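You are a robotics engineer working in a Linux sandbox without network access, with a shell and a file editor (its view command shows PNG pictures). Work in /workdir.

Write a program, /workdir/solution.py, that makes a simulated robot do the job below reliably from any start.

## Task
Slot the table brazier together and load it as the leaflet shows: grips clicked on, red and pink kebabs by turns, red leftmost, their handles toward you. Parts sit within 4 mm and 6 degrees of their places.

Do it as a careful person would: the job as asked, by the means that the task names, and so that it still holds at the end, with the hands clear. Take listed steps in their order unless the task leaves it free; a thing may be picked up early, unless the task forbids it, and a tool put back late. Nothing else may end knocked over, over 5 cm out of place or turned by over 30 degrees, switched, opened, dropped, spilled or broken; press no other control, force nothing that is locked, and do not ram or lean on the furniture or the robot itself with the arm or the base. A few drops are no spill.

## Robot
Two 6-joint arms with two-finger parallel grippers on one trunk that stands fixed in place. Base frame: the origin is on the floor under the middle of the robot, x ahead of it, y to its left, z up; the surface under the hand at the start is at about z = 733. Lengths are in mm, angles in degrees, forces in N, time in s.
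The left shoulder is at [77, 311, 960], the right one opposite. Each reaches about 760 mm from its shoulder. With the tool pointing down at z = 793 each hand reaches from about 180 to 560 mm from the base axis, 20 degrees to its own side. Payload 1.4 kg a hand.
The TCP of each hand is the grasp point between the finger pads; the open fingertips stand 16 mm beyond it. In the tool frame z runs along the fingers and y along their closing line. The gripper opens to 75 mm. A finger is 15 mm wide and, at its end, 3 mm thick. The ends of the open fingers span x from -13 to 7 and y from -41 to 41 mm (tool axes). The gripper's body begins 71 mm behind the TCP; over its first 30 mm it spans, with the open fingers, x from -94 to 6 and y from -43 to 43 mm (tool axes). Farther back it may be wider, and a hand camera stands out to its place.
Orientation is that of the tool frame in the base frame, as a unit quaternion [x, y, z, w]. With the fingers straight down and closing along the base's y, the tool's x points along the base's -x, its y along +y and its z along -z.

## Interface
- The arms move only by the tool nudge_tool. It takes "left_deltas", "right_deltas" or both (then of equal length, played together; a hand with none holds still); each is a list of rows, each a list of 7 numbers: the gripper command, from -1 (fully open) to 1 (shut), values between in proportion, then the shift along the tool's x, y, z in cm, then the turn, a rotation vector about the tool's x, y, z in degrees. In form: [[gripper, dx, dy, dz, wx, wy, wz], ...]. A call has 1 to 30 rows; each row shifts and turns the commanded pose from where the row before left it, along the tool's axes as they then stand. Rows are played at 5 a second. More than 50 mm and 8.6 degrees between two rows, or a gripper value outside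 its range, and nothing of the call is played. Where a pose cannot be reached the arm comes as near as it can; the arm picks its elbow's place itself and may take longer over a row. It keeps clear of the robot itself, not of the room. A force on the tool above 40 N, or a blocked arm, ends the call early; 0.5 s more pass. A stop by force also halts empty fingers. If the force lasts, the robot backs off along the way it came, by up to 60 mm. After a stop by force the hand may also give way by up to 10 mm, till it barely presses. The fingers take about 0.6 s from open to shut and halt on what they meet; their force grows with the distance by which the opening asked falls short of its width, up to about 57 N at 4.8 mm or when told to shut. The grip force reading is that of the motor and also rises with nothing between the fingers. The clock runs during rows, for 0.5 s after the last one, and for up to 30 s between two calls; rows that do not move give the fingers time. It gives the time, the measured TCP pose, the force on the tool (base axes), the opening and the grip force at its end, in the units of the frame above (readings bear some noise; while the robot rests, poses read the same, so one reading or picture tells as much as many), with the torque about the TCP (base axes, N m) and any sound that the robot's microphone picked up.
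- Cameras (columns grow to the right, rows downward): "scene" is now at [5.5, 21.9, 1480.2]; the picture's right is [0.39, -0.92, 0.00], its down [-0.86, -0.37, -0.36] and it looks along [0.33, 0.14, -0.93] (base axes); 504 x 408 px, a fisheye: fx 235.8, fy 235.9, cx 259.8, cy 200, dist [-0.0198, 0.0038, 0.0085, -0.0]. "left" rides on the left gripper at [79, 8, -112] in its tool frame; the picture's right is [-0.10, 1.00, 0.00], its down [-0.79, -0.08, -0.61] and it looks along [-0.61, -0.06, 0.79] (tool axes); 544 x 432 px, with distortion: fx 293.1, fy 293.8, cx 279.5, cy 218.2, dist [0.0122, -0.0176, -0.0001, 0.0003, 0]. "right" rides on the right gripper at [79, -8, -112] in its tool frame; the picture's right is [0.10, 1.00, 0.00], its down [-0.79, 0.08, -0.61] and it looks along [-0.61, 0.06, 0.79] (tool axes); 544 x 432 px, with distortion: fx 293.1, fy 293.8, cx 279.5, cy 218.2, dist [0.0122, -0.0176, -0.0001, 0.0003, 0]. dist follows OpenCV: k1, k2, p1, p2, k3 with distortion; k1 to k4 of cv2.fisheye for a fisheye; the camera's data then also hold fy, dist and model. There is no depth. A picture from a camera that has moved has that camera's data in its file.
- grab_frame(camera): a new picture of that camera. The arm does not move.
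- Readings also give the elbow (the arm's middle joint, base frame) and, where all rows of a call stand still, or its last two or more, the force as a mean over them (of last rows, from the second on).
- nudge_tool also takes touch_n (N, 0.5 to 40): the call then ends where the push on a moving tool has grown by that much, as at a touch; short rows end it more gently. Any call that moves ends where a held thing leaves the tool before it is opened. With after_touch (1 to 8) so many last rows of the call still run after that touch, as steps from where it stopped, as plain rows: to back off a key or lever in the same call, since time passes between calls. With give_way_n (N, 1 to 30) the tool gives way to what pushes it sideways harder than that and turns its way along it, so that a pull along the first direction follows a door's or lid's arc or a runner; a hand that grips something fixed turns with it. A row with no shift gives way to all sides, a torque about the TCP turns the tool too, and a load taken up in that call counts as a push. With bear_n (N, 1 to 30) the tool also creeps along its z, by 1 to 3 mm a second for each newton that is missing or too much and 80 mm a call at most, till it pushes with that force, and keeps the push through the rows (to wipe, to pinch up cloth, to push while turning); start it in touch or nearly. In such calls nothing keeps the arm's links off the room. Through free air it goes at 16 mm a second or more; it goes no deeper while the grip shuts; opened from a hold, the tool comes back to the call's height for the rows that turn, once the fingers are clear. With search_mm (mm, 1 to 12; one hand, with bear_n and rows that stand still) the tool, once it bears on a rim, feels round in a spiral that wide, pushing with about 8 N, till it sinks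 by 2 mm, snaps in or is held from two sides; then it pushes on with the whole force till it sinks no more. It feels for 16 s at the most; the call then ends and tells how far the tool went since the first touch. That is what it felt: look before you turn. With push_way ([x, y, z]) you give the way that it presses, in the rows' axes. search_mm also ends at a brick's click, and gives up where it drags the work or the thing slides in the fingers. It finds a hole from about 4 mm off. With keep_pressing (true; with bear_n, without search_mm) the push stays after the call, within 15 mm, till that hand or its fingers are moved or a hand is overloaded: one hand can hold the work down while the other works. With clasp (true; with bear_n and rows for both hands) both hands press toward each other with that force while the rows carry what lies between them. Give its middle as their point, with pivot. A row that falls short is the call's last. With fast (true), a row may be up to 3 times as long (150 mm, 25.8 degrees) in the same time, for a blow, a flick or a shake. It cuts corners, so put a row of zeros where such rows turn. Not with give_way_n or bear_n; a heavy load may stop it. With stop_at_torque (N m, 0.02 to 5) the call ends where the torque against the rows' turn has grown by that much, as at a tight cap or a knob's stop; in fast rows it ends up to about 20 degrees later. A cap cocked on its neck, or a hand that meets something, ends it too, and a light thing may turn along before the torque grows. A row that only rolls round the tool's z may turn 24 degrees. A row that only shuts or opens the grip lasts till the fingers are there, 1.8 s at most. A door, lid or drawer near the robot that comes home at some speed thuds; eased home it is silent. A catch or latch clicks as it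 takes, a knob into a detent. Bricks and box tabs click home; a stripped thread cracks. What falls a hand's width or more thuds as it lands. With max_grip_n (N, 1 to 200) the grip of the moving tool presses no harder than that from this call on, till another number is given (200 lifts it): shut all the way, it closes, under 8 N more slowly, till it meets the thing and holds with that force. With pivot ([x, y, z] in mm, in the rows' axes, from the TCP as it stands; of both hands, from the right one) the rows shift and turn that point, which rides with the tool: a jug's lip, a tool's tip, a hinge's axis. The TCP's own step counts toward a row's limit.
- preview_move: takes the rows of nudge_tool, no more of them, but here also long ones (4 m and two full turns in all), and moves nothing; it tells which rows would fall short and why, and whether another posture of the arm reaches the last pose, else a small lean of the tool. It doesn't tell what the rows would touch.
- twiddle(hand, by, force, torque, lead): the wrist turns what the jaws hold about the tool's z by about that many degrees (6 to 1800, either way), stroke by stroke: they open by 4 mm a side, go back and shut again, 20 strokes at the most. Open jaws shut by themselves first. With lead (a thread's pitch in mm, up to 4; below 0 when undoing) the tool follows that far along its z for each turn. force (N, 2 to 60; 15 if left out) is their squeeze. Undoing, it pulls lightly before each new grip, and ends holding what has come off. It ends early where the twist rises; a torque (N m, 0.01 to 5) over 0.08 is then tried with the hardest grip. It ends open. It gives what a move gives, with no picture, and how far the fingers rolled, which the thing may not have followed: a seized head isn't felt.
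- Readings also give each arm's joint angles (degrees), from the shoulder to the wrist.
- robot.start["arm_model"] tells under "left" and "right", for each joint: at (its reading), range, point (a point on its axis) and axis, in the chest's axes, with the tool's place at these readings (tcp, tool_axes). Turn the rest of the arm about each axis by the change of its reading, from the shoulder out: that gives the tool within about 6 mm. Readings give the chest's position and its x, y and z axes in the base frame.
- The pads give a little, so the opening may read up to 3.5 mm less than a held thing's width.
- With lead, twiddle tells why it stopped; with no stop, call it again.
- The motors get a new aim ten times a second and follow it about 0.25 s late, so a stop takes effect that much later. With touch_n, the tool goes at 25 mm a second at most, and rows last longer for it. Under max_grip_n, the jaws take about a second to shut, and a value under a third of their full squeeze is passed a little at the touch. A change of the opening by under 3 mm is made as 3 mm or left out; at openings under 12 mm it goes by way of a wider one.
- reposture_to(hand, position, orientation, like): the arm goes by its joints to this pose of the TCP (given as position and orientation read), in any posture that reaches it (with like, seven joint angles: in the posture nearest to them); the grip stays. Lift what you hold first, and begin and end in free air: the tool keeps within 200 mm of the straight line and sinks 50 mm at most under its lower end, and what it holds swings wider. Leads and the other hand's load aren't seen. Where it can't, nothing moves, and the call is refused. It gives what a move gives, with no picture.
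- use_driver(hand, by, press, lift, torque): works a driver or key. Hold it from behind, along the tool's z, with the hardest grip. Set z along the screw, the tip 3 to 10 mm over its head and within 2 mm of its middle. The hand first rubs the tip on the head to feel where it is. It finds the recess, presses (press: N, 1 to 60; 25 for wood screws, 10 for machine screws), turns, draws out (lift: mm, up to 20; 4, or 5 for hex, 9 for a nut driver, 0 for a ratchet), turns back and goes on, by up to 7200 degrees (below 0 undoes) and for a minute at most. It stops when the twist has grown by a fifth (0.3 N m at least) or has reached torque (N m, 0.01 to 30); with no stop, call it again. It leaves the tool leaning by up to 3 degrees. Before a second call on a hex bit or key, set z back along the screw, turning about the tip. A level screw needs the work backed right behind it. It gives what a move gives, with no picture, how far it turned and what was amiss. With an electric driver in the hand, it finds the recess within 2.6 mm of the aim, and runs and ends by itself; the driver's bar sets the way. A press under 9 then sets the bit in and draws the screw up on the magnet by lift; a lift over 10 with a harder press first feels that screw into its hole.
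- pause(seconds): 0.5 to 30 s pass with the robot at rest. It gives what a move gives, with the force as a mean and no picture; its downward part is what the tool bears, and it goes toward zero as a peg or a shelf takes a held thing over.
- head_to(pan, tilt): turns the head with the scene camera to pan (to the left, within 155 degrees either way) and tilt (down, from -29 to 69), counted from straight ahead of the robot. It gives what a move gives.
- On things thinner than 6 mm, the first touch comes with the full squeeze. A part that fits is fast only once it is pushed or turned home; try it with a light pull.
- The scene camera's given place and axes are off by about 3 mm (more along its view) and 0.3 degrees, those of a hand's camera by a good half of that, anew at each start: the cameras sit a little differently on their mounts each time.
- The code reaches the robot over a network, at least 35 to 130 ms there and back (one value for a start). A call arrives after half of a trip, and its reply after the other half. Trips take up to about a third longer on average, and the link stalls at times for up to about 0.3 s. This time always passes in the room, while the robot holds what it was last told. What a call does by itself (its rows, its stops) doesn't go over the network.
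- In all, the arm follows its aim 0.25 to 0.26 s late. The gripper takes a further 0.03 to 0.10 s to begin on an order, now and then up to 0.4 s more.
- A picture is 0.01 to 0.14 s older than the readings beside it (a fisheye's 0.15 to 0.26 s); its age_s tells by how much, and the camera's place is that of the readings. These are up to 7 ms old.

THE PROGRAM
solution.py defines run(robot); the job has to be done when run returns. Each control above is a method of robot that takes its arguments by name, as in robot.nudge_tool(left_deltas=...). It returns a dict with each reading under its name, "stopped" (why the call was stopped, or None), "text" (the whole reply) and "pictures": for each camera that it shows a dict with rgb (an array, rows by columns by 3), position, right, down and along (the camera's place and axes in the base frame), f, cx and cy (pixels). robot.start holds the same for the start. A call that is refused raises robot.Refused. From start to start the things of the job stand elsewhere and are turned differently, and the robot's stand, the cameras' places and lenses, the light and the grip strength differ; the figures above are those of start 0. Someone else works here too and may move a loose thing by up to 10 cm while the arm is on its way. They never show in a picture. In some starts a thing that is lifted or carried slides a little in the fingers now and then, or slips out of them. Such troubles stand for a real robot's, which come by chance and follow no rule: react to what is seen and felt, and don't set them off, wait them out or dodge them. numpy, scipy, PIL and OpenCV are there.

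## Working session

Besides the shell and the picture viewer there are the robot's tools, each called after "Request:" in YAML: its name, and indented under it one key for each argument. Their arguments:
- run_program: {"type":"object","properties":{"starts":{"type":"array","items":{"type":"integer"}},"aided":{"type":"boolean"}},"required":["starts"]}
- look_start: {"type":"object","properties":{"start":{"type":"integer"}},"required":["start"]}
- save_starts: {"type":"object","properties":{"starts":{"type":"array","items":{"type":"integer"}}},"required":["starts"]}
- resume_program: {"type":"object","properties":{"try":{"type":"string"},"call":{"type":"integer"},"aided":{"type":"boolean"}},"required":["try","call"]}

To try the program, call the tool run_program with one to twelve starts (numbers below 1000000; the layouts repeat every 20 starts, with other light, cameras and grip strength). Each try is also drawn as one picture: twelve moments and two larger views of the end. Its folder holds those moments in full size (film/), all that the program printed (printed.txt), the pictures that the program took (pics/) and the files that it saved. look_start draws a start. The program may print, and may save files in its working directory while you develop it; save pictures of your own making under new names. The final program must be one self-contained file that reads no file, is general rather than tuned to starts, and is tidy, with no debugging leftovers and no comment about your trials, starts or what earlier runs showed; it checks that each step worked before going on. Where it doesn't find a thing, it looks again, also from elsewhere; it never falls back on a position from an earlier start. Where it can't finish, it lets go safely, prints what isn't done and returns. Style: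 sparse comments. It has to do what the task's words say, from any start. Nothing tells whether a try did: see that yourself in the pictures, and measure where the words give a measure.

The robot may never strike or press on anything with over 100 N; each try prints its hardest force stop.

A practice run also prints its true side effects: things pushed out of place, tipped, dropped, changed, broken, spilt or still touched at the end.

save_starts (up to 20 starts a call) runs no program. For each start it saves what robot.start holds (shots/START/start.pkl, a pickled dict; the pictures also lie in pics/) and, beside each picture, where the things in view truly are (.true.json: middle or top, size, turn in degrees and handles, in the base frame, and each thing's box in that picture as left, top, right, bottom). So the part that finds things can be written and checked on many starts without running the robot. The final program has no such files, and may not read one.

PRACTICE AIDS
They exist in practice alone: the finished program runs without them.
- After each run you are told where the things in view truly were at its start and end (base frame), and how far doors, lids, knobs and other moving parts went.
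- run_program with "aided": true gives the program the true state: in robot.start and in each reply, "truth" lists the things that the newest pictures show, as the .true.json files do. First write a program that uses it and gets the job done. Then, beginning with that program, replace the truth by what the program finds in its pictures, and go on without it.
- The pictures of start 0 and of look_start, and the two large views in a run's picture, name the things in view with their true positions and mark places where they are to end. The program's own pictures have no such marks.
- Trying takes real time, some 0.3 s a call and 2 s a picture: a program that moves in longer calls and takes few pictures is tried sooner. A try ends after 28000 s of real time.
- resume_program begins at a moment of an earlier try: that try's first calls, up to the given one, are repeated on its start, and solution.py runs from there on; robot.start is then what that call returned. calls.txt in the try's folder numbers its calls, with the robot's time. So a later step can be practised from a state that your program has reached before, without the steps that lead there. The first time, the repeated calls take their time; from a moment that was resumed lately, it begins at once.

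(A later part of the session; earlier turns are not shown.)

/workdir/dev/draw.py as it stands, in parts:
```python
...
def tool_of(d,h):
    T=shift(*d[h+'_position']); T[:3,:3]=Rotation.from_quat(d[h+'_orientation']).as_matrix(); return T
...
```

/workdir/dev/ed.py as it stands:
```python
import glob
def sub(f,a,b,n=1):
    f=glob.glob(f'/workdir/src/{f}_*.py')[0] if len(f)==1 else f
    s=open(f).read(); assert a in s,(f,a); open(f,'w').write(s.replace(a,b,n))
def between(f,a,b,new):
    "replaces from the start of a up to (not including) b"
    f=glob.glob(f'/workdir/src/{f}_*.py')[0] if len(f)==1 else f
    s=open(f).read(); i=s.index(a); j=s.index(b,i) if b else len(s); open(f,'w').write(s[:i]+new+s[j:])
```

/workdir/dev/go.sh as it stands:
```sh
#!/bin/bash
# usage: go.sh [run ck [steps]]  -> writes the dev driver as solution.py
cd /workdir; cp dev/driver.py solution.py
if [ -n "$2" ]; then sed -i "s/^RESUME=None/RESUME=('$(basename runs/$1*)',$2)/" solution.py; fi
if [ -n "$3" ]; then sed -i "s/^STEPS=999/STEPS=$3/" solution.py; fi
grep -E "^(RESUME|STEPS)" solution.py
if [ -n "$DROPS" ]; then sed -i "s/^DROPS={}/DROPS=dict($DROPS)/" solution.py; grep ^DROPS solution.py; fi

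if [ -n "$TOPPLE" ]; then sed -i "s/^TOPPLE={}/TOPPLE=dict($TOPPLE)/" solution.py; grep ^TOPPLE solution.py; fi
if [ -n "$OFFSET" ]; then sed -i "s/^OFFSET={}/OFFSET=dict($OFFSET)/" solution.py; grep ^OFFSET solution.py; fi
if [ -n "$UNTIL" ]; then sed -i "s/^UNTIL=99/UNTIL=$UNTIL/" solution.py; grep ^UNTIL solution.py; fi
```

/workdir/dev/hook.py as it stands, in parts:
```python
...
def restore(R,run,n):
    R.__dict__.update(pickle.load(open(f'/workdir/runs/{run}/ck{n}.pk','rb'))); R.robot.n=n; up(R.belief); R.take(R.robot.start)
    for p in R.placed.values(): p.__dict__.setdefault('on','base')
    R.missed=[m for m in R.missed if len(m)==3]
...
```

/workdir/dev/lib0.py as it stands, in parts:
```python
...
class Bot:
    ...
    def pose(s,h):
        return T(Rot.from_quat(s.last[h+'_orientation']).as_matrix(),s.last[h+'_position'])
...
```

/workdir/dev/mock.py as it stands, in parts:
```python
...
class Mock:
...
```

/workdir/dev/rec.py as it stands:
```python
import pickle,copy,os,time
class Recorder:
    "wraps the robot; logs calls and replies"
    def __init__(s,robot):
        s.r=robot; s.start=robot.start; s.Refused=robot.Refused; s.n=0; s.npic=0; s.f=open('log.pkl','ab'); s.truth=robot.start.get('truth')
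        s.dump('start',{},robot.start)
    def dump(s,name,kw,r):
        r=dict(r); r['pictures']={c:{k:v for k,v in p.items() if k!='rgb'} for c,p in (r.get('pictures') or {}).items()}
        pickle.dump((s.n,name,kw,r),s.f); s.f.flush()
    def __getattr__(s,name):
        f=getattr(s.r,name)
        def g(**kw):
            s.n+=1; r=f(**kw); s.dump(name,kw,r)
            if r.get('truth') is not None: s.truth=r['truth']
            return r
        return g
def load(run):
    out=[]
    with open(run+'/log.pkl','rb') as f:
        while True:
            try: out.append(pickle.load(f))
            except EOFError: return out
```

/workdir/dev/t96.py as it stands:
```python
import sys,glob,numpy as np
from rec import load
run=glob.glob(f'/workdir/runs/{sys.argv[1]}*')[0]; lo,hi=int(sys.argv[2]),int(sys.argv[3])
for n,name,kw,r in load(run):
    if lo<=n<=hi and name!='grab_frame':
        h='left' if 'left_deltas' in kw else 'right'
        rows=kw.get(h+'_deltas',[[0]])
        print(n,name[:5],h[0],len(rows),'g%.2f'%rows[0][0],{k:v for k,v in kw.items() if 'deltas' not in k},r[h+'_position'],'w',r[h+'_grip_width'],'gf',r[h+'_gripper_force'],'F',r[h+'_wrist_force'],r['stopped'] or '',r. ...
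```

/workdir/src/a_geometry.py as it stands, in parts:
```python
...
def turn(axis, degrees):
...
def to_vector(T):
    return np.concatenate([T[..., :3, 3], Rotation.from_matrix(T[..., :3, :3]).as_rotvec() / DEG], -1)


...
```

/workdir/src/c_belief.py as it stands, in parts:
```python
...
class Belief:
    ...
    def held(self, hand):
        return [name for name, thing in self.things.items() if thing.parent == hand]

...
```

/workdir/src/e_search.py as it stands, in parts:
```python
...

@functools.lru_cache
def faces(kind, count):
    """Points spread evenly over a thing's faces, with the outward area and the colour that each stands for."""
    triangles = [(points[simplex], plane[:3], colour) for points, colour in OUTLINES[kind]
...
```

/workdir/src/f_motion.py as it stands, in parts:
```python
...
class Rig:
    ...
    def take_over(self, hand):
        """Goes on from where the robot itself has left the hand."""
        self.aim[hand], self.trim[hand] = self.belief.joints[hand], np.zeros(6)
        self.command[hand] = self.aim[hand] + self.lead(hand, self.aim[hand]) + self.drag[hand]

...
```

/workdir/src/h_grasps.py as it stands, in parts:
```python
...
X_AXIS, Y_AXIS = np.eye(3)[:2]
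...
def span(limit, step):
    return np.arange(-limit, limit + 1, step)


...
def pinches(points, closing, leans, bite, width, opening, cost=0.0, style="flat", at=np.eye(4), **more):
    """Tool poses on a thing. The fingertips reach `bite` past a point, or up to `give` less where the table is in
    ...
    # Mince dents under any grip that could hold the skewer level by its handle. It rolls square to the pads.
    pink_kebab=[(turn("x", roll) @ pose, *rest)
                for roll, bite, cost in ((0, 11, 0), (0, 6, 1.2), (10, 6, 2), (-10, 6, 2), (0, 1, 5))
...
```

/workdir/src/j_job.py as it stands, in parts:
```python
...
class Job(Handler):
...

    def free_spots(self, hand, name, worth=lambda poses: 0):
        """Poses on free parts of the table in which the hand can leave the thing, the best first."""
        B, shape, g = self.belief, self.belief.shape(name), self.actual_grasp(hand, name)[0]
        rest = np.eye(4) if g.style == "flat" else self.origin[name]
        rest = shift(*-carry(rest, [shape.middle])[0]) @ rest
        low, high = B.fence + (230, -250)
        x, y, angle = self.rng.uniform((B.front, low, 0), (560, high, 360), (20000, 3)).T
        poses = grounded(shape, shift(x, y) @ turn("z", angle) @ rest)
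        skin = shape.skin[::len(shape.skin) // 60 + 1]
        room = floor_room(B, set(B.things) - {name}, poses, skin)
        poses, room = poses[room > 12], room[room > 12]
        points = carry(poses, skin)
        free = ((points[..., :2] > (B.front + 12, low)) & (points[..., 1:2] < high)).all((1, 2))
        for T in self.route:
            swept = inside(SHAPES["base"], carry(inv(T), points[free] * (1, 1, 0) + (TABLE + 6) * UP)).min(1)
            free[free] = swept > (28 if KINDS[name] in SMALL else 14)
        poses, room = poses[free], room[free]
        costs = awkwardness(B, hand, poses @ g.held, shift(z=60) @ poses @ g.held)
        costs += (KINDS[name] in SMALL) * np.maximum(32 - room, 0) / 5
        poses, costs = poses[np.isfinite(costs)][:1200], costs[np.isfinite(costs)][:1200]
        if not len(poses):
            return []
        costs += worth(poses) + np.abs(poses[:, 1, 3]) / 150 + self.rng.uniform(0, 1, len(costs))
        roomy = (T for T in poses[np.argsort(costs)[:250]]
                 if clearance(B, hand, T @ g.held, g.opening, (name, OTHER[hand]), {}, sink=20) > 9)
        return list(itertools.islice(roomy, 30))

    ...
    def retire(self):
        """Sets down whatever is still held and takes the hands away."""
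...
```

View /workdir/v/o.png

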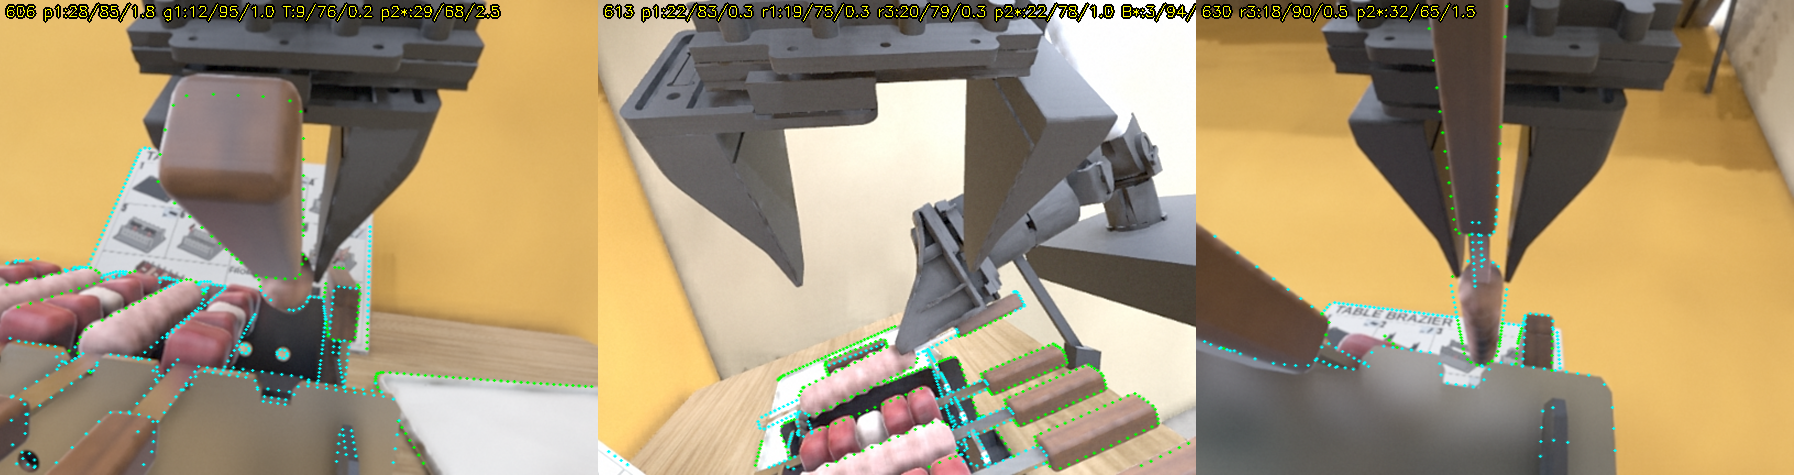

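```bash
cd /workdir/dev; python3 - <<'EOF'
from ed import *
between('h','''    pink_kebab=[''','''

@functools''','''    pink_kebab=[(turn("x", roll) @ pose, *rest) for roll, bite, far, cost in (
        (0, 11, -41, 0), (0, 6, -41, 1.2), (10, 6, -41, 2), (-10, 6, -41, 2), (0, 1, -5, 5))
        for pose, *rest in pinches([(-20, 0, 0), (far, 0, 0)], Y_AXIS, span(48, 8), bite, 23, 32, cost, "edge",
                                   give=max(bite - 5, 0), force=4)])
''')
sub('j','''    def free_spots(self, hand, name, worth=lambda poses: 0):
        """Poses on free parts of the table in which the hand can leave the thing, the best first."""
''','''    def free_spots(self, hand, name, worth=lambda poses: 0):
        """Poses on free parts of the table in which the hand can leave the thing, the best first.
        A thing that has swung round in the fingers may have to be left at a slant."""
        return next(filter(None, (self.spots_at(hand, name, slant, worth) for slant in (0, 18, -18, 36, -36))), [])

    def spots_at(self, hand, name, slant, worth):
''')
sub('j','''        rest = np.eye(4) if g.style == "flat" else self.origin[name]
''','''        rest = (np.eye(4) if g.style == "flat" else self.origin[name]) @ g.held @ turn("y", slant) @ inv(g.held)
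''')
EOF
cat > t103.py <<'EOF'
from mock import *
import i_handling,j_job
from j_job import *
from rec import load
class Fake(Job):
    def observe(s,c,focus=(),extra=3): return {n:SimpleNamespace(ok=True,moved=False,seen=99,quality=1,step=0) for n in focus}
    def lead(s,hand,j): return j*0
M=Mock(1); r=[r for n,_,_,r in load('/workdir/runs/078_start401') if n==627][0]
R=Fake(M); M.start=r; M.T={h:tool_of(r,h) for h in HANDS}; M.w={h:r[h+'_grip_width'] for h in HANDS}; M.width=lambda h:19*(h=='right')
restore(R,'078_start401',628)
for h in HANDS: R.take_over(h); R.command[h]=R.aim[h]
t=time.time(); sp=R.free_spots('right','pink_kebab2'); print(len(sp),time.time()-t); print(to_vector(sp[0]))
R.retire(); print(R.belief.held('right'),to_vector(R.belief.pose('pink_kebab2')))
EOF
python3 t103.py
```

```text
30 5.376260757446289
[266.9   9.  789.2 -27.7  27.7  79.8]
[] [253.4  14.7 789.2 -30.6  25.8  89.3]
```

```bash
cd /workdir; OFFSET="all=9" bash dev/go.sh 078_start402 347
```

```text
RESUME=('078_start402',347)
STEPS=999
OFFSET=dict(all=9)
```

Request:
resume_program:
  try: "078_start402"
  call: 347
  aided: true

```text
start 402: the program ran to its end; ended at 1006 s after 229 calls; force stops 0; side effects: mangal minced broken; picture: runs/082_start402/film.png
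truly, at the start (base frame, mm): brazier base middle [454.0, 22.0, 747.0], turned -91.0 degrees; brazier end plate middle [500.0, 330.0, 801.0], turned -90.0 degrees; notched side plate middle [390.0, 330.0, 776.0], turned -90.0 degrees; brazier end plate middle [630.0, 291.0, 750.0], turned 16.0 degrees; notched side plate middle [445.0, 330.0, 776.0], turned -90.0 degrees; coal grate middle [290.0, 341.0, 749.0], turned 95.0 degrees; charcoal briquette middle [255.0, -1.0, 749.0], turned -130.0 degrees; charcoal briquette middle [251.0, -118.0, 749.0], turned 87.0 degrees; lamb cube kebab middle [434.0, -199.0, 751.0], turned -84.0 degrees; minced kebab middle [444.0, -293.0, 751.0], turned -84.0 degrees; lamb cube kebab middle [439.0, -246.0, 751.0], turned -84.0 degrees; minced kebab middle [458.0, -433.0, 751.0], turned -84.0 degrees; lamb cube kebab middle [453.0, -386.0, 751.0], turned -84.0 degrees; minced kebab middle [449.0, -340.0, 751.0], turned -84.0 degrees; wooden carrying grip middle [236.0, -213.0, 739.0], turned -39.0 degrees; wooden carrying grip middle [243.0, -406.0, 746.0], turned -109.0 degrees
truly, at the end (base frame, mm): brazier base middle [454.0, 22.0, 747.0], turned -91.0 degrees; brazier end plate middle [454.0, 144.0, 803.0], turned 179.0 degrees; notched side plate middle [388.0, 23.0, 808.0], turned 89.0 degrees; brazier end plate middle [452.0, -100.0, 803.0], turned -1.0 degrees; notched side plate middle [518.0, 22.0, 808.0], turned 89.0 degrees; coal grate middle [453.0, 23.0, 791.0], turned 89.0 degrees; charcoal briquette middle [452.0, -46.0, 795.0], turned -91.0 degrees; charcoal briquette middle [454.0, 90.0, 795.0], turned 89.0 degrees; lamb cube kebab middle [421.0, 42.0, 839.0], turned -91.0 degrees; minced kebab middle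 [418.0, 3.0, 839.0], turned -91.0 degrees; lamb cube kebab middle [418.0, -35.0, 839.0], turned -91.0 degrees; minced kebab middle [420.0, 80.0, 839.0], turned -91.0 degrees; lamb cube kebab middle [417.0, 117.0, 839.0], turned -91.0 degrees; minced kebab middle [416.0, -72.0, 839.0], turned -91.0 degrees; wooden carrying grip middle [454.0, 144.0, 863.0], turned 180.0 degrees; wooden carrying grip middle [452.0, -100.0, 863.0], turned -1.0 degrees
the brazier is assembled and loaded
MEASURED worst 2.8 mm (red), 1 deg
tilt 0
```

```bash
cd /workdir; python3 dev/lg.py 082 | grep -v -E "check|blind|mouth|doubt" | cut -c1-150
```

```text
CK 347 g2 clock 620 t=430 M104
  choose ('right', 'red_kebab1') flat [-126.4 0. 4.9 0. 164. 0. ] 1.9
  at grasp [-0.4 -0.5 -0.6]
  closed 15.1 [0.8 0.6 -0.5 -0.1 0.2 -0.1]
  in hand 15.0 [0.2 0. -0.2 0. 0.7 0. ]
CK 357 g2 clock 638 t=443 M125
  put red_kebab1 right ('red_kebab', 0) [1.]
  by ((-3.116952978059703), 0, 0)
  OFFSET red_kebab1
  along [-0.4 0.6 -0.8 -0.3 -0.2 0.1]
  along [-0.4 0.6 -0.8 -0.3 -0.2 0.1]
  along [-0.4 0.6 -0.8 -0.3 -0.2 0.1]
  down [-0.4 0.6 -0.8 -0.3 -0.2 0.1] [-0.4 0.4 0.3]
  placed [0.3 0.2 0.2 -0.5 0. 0.1]
CK 369 r1 clock 658 t=465 M150
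  choose ('right', 'red_kebab2') flat [-112.7 0. 5. 0. 172. 0. ] 0.6
  at grasp [0.2 -0.8 0.6]
  closed 15.0 [1. 1. -0.6 -0.2 -0.1 -0.1]
  in hand 15.0 [1.3 0. -0.2 0. 0.3 -0. ]
CK 378 r1 clock 673 t=477 M150
  put red_kebab2 right ('red_kebab', 1) [0.4]
  by ((7.187952185013639), 0, 0)
  OFFSET red_kebab2
  along [0.1 0.7 -0.9 0.1 -0.1 0.1]
  along [0.1 0.7 -0.9 0.1 -0.1 0.1]
  along [0.1 0.7 -0.9 0.1 -0.1 0.1]
  down [0.1 0.7 -0.9 0.1 -0.1 0.1] [0.1 0.6 0.5]
  placed [1.2 0.3 0. -0.6 -0.1 -0.1]
CK 391 r2 clock 695 t=500 M156
  reconsider red_kebab2 [(0.74), (0.7)] [8.4 -0.6 0.6 2.1 0. -0.1]
  at grasp [0.3 0.9 -0.5]
  closed 15.8 [0.3 -1.1 -1.4 -0. -0.1 -0.2]
  along [8. 0.5 0.4 0.1 0.2 -0.3]
  along [3. -0.1 4.9 -0.5 -0.6 -0.1]
  along [1.1 -0.5 4.6 -0.5 -0.8 -0.1]
  straightened [1.6 0.1 0.4 -0.3 0.2 -0.3]
CK 410 r2 clock 724 t=524 M183
  choose ('right', 'red_kebab3') flat [-112.7 0. 5. 0. 172. 0. ] 0.5
  at grasp [-2.5 -0.4 -1. ]
  closed 15.1 [-1.2 1.2 -1. -0.2 -0.1 0.3]
  in hand 15.1 [-1.3 0. -0.7 0. 0.3 -0. ]
CK 421 r2 clock 740 t=535 M183
  put red_kebab3 right ('red_kebab', 2) [0.3]
  by ((4.930298962734752), 0, 0)
  OFFSET red_kebab3
  along [-1.2 0.7 -0.6 -0.1 -0.1 -0. ]
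  along [-1.2 0.7 -0.6 -0.1 -0.1 -0. ]
  along [-1.2 0.7 -0.6 -0.1 -0.1 -0. ]
  down [-1.2 0.7 -0.6 -0.1 -0.1 -0. ] [-1.1 0.7 0.8]
  placed [-1.1 0.3 -0. -0.9 0.1 0.1]
CK 433 r3 clock 760 t=557 M183
  reconsider red_kebab3 [(0.72), (0.7)] [3.5 0.5 -0.2 -2.5 -0.2 -0.1]
  at grasp [-0.4 -0.9 -0.3]
  closed 15.4 [-0.5 0.6 -1.2 -0.1 0.1 0.2]
  along [3.4 -0. -0.3 -0.2 -0.2 0. ]
  along [3. 0.3 2.6 0.2 -0.6 -0.1]
  along [0.5 1.6 4.1 0.2 -0.9 -0.2]
  straightened [0.1 0.5 0.3 0.2 0. 0. ]
CK 452 r3 clock 790 t=585 M183
  choose ('right', 'pink_kebab2') edge [-24.3 0. 6.9 0. 148. 0. ] 4.5
  at grasp [1.8 -0.7 -1. ]
  closed 23.6 [0.9 1.5 -1.5 -0.3 0.4 -0.1]
  in hand 23.6 [-0.2 0.1 -0.4 0.4 -0.2 0.1]
CK 460 r3 clock 801 p2:11/0 t=594 M183
  put pink_kebab2 right ('pink_kebab', 0) [3.]
  by ((4.845615220142025), 0, 0)
  OFFSET pink_kebab2
  along [1.2 0.9 0.3 -0.1 0.1 -0.1]
  along [1.2 0.9 0.3 -0.1 0.1 -0.1]
  along [1.2 0.9 0.3 -0.1 0.1 -0.1]
  down [1.2 0.9 0.3 -0.1 0.1 -0.1] [1.2 0.8 1.9]
  placed [2. 0.3 0.2 -1.2 0.1 -0.1]
CK 473 p2 clock 823 t=618 M183
  reconsider pink_kebab2 [(0.83), (0.8)] [6.4 1. 1.1 0.8 0.1 -0.1]
  at grasp [-0.7 0.1 -0. ]
  closed 12.6 [-1.1 0.1 -0.2 -0.1 -0.1 -0.5]
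  along [5.9 -0.3 0.6 0. 0.3 -0.6]
  along [3.7 -0.4 3.3 -0.5 -0.2 -0.2]
  along [1.6 -0.6 3.1 -0.5 -0.3 -0.2]
  straightened [0.6 0.5 0.5 -0.4 0.3 -0.1]
CK 492 p2 clock 852 t=645 M185
  choose ('right', 'pink_kebab1') edge [-22. 0. 7.1 0. 164. 0. ] 3.2
  at grasp [1.2 -0. 0.5]
  closed 23.7 [2.1 0.7 -0.1 -0.1 0.2 0. ]
  in hand 23.7 [0.2 -0. 0.4 -0.1 -0.3 -0. ]
CK 502 p2 clock 867 p1:11/0 t=656 M185
  put pink_kebab1 right ('pink_kebab', 1) [2.4]
  by ((-7.0589615612345975), 0, 0)
  OFFSET pink_kebab1
  along [-0.7 0.6 -1.1 -0.4 0.2 0. ]
  along [-0.7 0.6 -1.1 -0.4 0.2 0. ]
  along [-0.7 0.6 -1.1 -0.4 0.2 0. ]
  down [-0.7 0.6 -1.1 -0.4 0.2 0. ] [-0.7 0.6 0.5]
  placed [0.2 -0.2 0.3 0.1 0. -0.1]
CK 515 p1 clock 889 t=683 M185
  reconsider pink_kebab1 [(0.8), (0.78)] [-7.1 -0.3 0.4 2.8 0.2 -0.1]
  at grasp [-0.5 0.8 -0.4]
  closed 14.4 [0.8 -0.1 -0.7 0.2 0.1 -0.2]
  along [-7.6 -0.4 0. 0.5 0.1 -0.1]
  along [-2.4 0.8 1. 0.6 0.1 0.2]
  along [-0.1 0.5 1.2 0.6 0.1 0.3]
  straightened [-0.5 0.7 0.2 0.5 0.1 -0.4]
CK 532 p1 clock 918 t=708 M185
  choose ('right', 'pink_kebab3') edge [-48.4 0. 6.7 0. 132. 0. ] 6.8
  at grasp [0.1 1.1 -0.4]
  closed 23.8 [0.9 -0.6 -0.7 -0.3 0.2 -0.2]
  in hand 23.8 [-0. 0.1 -0. 0. -0.2 0.2]
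CK 541 p1 clock 932 t=719 M185
  put pink_kebab3 right ('pink_kebab', 2) [3.4]
  by ((-6.994228248279441), 0, 0)
  OFFSET pink_kebab3
  along [1. -0.1 -0.6 0.2 -0.3 -0.3]
  along [1. -0.1 -0.6 0.2 -0.3 -0.3]
  along [1. -0.1 -0.6 0.2 -0.3 -0.3]
  down [1. -0.1 -0.6 0.2 -0.3 -0.3] [1. 0.2 0.6]
  placed [2.5 0.1 -0.3 -0.5 0.1 -0.2]
CK 553 p3 clock 956 t=749 M185
  reconsider pink_kebab3 [(0.81), (0.76)] [-4.5 -0.1 0.5 -1.8 0.2 0. ]
  at grasp [0.4 -0.1 0.2]
  closed 14.2 [0.7 -0. -0.8 -0. 0.2 -0.1]
  along [-4.6 -0.2 -0.1 -0.1 0.1 -0.2]
  along [-0.7 -0.5 -0. -0.1 0.1 -0.3]
  along [-0.7 -0.5 -0. -0.1 0.1 -0.3]
  straightened [-1.1 -0.3 -0. -0.1 -0.1 -0.1]
CK 569 p3 clock 985 t=774 M185
CK 575 end t=789 M244
```

```bash
cd /workdir; ls; ls runs | tail -8; cd dev; python3 t96.py 082 473 570
```

```text
bak
dev
pics
runs
shots
solution.py
src
start0
truths.txt
v
078_start416
078_start417
078_start418
078_start419
079_start417
080_start417
081_start417
082_start402
474 nudge r 19 g0.15 {} [161.2, -393.8, 1001.0] w 31.6 gf 0.0 F [0.8, -2.0, 2.4]  
475 nudge l 11 g0.15 {} [397.4, 121.4, 962.2] w 31.8 gf 0.2 F [-4.2, 2.4, -2.2]  
477 nudge l 6 g0.15 {} [336.1, 74.3, 1003.4] w 31.8 gf 0.1 F [-1.5, 1.1, -1.1]  
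479 nudge l 1 g0.15 {'max_grip_n': 200} [336.2, 74.2, 1003.5] w 31.8 gf 0.0 F [-1.1, 1.0, -2.0]  
480 nudge l 13 g0.15 {} [346.6, 81.7, 881.0] w 31.8 gf 0.1 F [-4.5, 2.9, -0.8]  
482 nudge l 2 g0.15 {} [346.8, 80.4, 885.9] w 31.8 gf 0.0 F [2.8, -1.2, -2.3]  
483 nudge l 3 g0.15 {} [347.0, 80.9, 858.7] w 31.8 gf 0.0 F [-0.7, -0.5, 1.7]  
484 nudge l 3 g0.15 {} [345.8, 80.7, 847.5] w 31.8 gf 0.1 F [-1.4, 0.8, 0.8]  
485 nudge l 1 g1.00 {'max_grip_n': np.float64(4.0)} [345.4, 80.5, 847.4] w 12.6 gf 3.7 F [-0.2, -0.9, 1.7]  
486 nudge l 2 g1.00 {} [343.2, 79.7, 849.2] w 13.0 gf 6.5 F [5.0, -2.0, -0.6]  
487 nudge l 2 g1.00 {} [341.0, 79.5, 848.8] w 13.0 gf 6.5 F [5.4, -1.5, -0.7]  
488 nudge l 2 g1.00 {} [339.7, 79.4, 849.4] w 13.0 gf 6.2 F [4.4, -2.2, -1.4]  
489 nudge l 3 g1.00 {} [340.0, 79.9, 849.3] w 13.0 gf 6.2 F [1.5, 0.0, -1.7]  
490 nudge l 1 g0.15 {'max_grip_n': np.float64(4.0)} [340.0, 79.9, 849.3] w 31.9 gf 0.0 F [0.5, 0.5, -0.2]  
491 nudge l 6 g0.15 {} [339.6, 81.2, 895.5] w 31.9 gf 0.1 F [0.4, -0.3, -2.3]  
493 nudge l 14 g0.15 {} [141.1, 418.4, 1001.8] w 31.9 gf 0.1 F [1.7, 3.3, 1.9]  
494 nudge r 1 g0.15 {'max_grip_n': 200} [160.9, -393.3, 1000.7] w 31.6 gf 0.1 F [0.3, -0.3, -0.3]  
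495 nudge r 13 g0.15 {} [454.4, -290.5, 789.7] w 31.6 gf 0.0 F [-4.4, -0.3, 0.8]  
497 nudge r 2 g0.15 {} [454.9, -293.7, 791.7] w 31.6 gf 0.1 F [2.3, 0.2, -2.6]  
498 nudge r 3 g0.15 {} [453.5, -292.7, 767.6] w 31.6 gf 0.1 F [-1.2, 0.1, 1.3]  
499 nudge r 3 g0.15 {} [458.9, -292.4, 757.4] w 31.6 gf 0.1 F [-1.5, 0.5, 2.0]  
500 nudge r 1 g1.00 {'max_grip_n': np.float64(4.0)} [459.8, -292.9, 757.3] w 23.7 gf 4.6 F [-2.6, -0.1, 1.7]  
501 nudge r 8 g1.00 {} [459.5, -293.4, 798.2] w 23.7 gf 4.5 F [0.6, 0.8, -4.6]  
503 nudge r 18 g1.00 {} [425.3, 4.5, 893.0] w 23.7 gf 4.2 F [-6.2, -4.4, -3.2]  
505 nudge l 20 g0.15 {} [391.1, 132.8, 983.6] w 31.9 gf 0.0 F [-1.3, 1.1, 0.1]  
506 nudge r 6 g1.00 {} [425.9, 2.3, 863.4] w 23.7 gf 4.0 F [-0.6, -0.1, 1.1]  
509 nudge r 2 g1.00 {} [428.0, 2.8, 864.5] w 23.7 gf 4.3 F [-0.7, -0.4, -3.2]  
510 nudge r 2 g1.00 {} [427.4, 2.1, 864.4] w 23.7 gf 4.5 F [4.4, 3.2, -1.0]  
511 nudge r 6 g1.00 {} [426.5, 2.9, 847.0] w 23.7 gf 4.6 F [1.8, 2.3, 4.5]  
512 nudge r 3 g1.00 {} [426.8, 3.0, 847.4] w 23.7 gf 4.6 F [-5.1, -3.9, -2.1]  
513 nudge r 1 g0.15 {'max_grip_n': np.float64(4.0)} [426.6, 3.0, 847.5] w 31.6 gf 0.1 F [-0.1, -1.1, 0.7]  
514 nudge r 7 g0.15 {} [427.9, 3.8, 893.1] w 31.6 gf 0.0 F [0.2, 1.0, -0.9]  
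516 nudge r 17 g0.15 {} [164.5, -394.7, 1002.9] w 31.6 gf 0.0 F [1.0, -1.4, 0.5]  
517 nudge l 10 g0.15 {} [357.0, 18.8, 990.1] w 31.9 gf 0.0 F [-3.3, 4.6, -2.4]  
519 nudge l 10 g0.15 {} [398.0, 40.4, 948.1] w 31.9 gf 0.1 F [-3.8, 1.1, -0.8]  
521 nudge l 1 g0.15 {'max_grip_n': 200} [398.0, 40.4, 948.1] w 31.9 gf 0.0 F [-3.7, 1.8, -1.6]  
522 nudge l 21 g0.15 {} [330.5, 2.5, 884.5] w 31.9 gf 0.1 F [-3.4, 3.3, 0.2]  
524 nudge l 3 g0.15 {} [329.3, 3.3, 859.2] w 31.9 gf 0.1 F [-0.5, -0.5, 1.8]  
525 nudge l 3 g0.15 {} [329.9, 3.8, 847.0] w 31.9 gf 0.1 F [-1.8, 1.3, 1.2]  
526 nudge l 1 g1.00 {'max_grip_n': np.float64(4.0)} [331.2, 3.1, 846.8] w 14.4 gf 2.6 F [-0.1, 0.1, -0.6]  
527 nudge l 3 g1.00 {} [336.5, 3.8, 847.8] w 14.5 gf 2.9 F [-3.1, 2.1, 0.4]  
528 nudge l 2 g1.00 {} [338.8, 3.3, 848.0] w 14.4 gf 1.9 F [-4.3, 4.2, 0.3]  
529 nudge l 3 g1.00 {} [338.4, 3.3, 848.3] w 7.5 gf 19.2 F [0.2, 0.0, -0.3]  
530 nudge l 1 g0.15 {'max_grip_n': np.float64(4.0)} [339.2, 3.2, 849.1] w 32.5 gf 0.1 F [-2.7, 2.2, -1.2]  
531 nudge l 6 g0.15 {} [339.1, 2.8, 894.4] w 32.5 gf 0.3 F [0.9, -1.2, -2.0]  
533 nudge l 17 g0.15 {} [139.4, 417.8, 1000.9] w 32.5 gf 0.0 F [0.9, 1.8, 1.8]  
534 nudge r 1 g0.15 {'max_grip_n': 200} [164.3, -394.3, 1002.6] w 31.6 gf 0.0 F [0.4, -0.3, -0.5]  
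535 nudge r 13 g0.15 {} [427.2, -342.0, 784.1] w 31.6 gf 0.2 F [-2.8, 1.1, 1.8]  
537 nudge r 3 g0.15 {} [427.7, -341.8, 764.0] w 31.6 gf 0.1 F [0.3, 0.1, 3.0]  
538 nudge r 3 g0.15 {} [437.0, -340.4, 755.6] w 31.6 gf 0.1 F [-3.0, 0.3, 3.4]  
539 nudge r 1 g1.00 {'max_grip_n': np.float64(4.0)} [438.0, -340.9, 756.2] w 23.8 gf 4.7 F [0.4, 0.2, -0.3]  
540 nudge r 8 g1.00 {} [439.4, -341.4, 796.7] w 23.8 gf 4.1 F [1.5, -0.4, -4.1]  
542 nudge r 19 g1.00 {} [397.4, -71.8, 889.0] w 23.8 gf 4.2 F [-0.5, -0.2, 0.4]  
544 nudge l 24 g0.15 {} [380.5, 72.7, 960.2] w 32.5 gf 0.1 F [0.8, -0.1, 2.3]  
545 nudge r 6 g1.00 {} [399.7, -72.7, 860.9] w 23.8 gf 4.3 F [-1.0, 0.7, 1.2]  
548 nudge r 2 g1.00 {} [400.4, -72.6, 862.1] w 23.8 gf 4.3 F [3.5, 2.4, -1.8]  
549 nudge r 6 g1.00 {} [401.0, -72.5, 844.9] w 23.8 gf 4.9 F [-0.7, -0.6, 2.8]  
550 nudge r 3 g1.00 {} [401.7, -72.0, 844.7] w 23.8 gf 4.4 F [-0.6, 0.3, 4.0]  
551 nudge r 1 g0.15 {'max_grip_n': np.float64(4.0)} [401.9, -71.9, 845.1] w 31.8 gf 0.1 F [-0.5, 0.4, 0.0]  
552 nudge r 6 g0.15 {} [403.6, -72.6, 885.8] w 31.8 gf 0.0 F [-1.2, -0.2, -3.5]  
554 nudge l 24 g0.15 {} [141.0, 416.5, 1003.7] w 32.5 gf 0.0 F [0.7, -0.3, -0.1]  
555 nudge r 13 g0.15 {} [398.6, -84.8, 990.4] w 31.8 gf 0.0 F [-4.1, -2.5, -2.7]  
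557 nudge r 10 g0.15 {} [394.1, -120.0, 956.3] w 31.8 gf 0.0 F [3.2, 2.5, 0.7]  
559 nudge r 1 g0.15 {'max_grip_n': 200} [394.0, -120.1, 956.3] w 31.8 gf 0.0 F [4.0, 2.1, 1.3]  
560 nudge r 18 g0.15 {} [332.1, -72.5, 881.6] w 31.8 gf 0.0 F [-0.5, -1.3, 1.2]  
562 nudge r 3 g0.15 {} [331.0, -71.6, 855.9] w 31.8 gf 0.1 F [-0.9, 0.0, 2.7]  
563 nudge r 3 g0.15 {} [335.0, -71.4, 845.0] w 31.8 gf 0.1 F [0.2, -0.3, 1.8]  
564 nudge r 1 g1.00 {'max_grip_n': np.float64(4.0)} [335.5, -71.3, 844.2] w 14.2 gf 2.7 F [-0.7, -1.3, 0.1]  
565 nudge r 2 g1.00 {} [339.4, -71.4, 844.3] w 14.2 gf 3.2 F [-4.2, -3.5, 0.8]  
566 nudge r 3 g1.00 {} [339.0, -71.1, 844.9] w 14.2 gf 2.7 F [-2.7, -3.0, -0.5]  
567 nudge r 1 g0.15 {'max_grip_n': np.float64(4.0)} [339.5, -70.9, 845.3] w 32.2 gf 0.1 F [-2.5, -2.5, 0.7]  
568 nudge r 6 g0.15 {} [340.3, -71.9, 889.6] w 32.2 gf 0.1 F [-0.1, -0.5, -2.3]  
570 nudge r 15 g0.15 {} [360.8, -97.2, 1048.8] w 32.2 gf 0.0 F [-0.9, 0.9, -2.3]  
```

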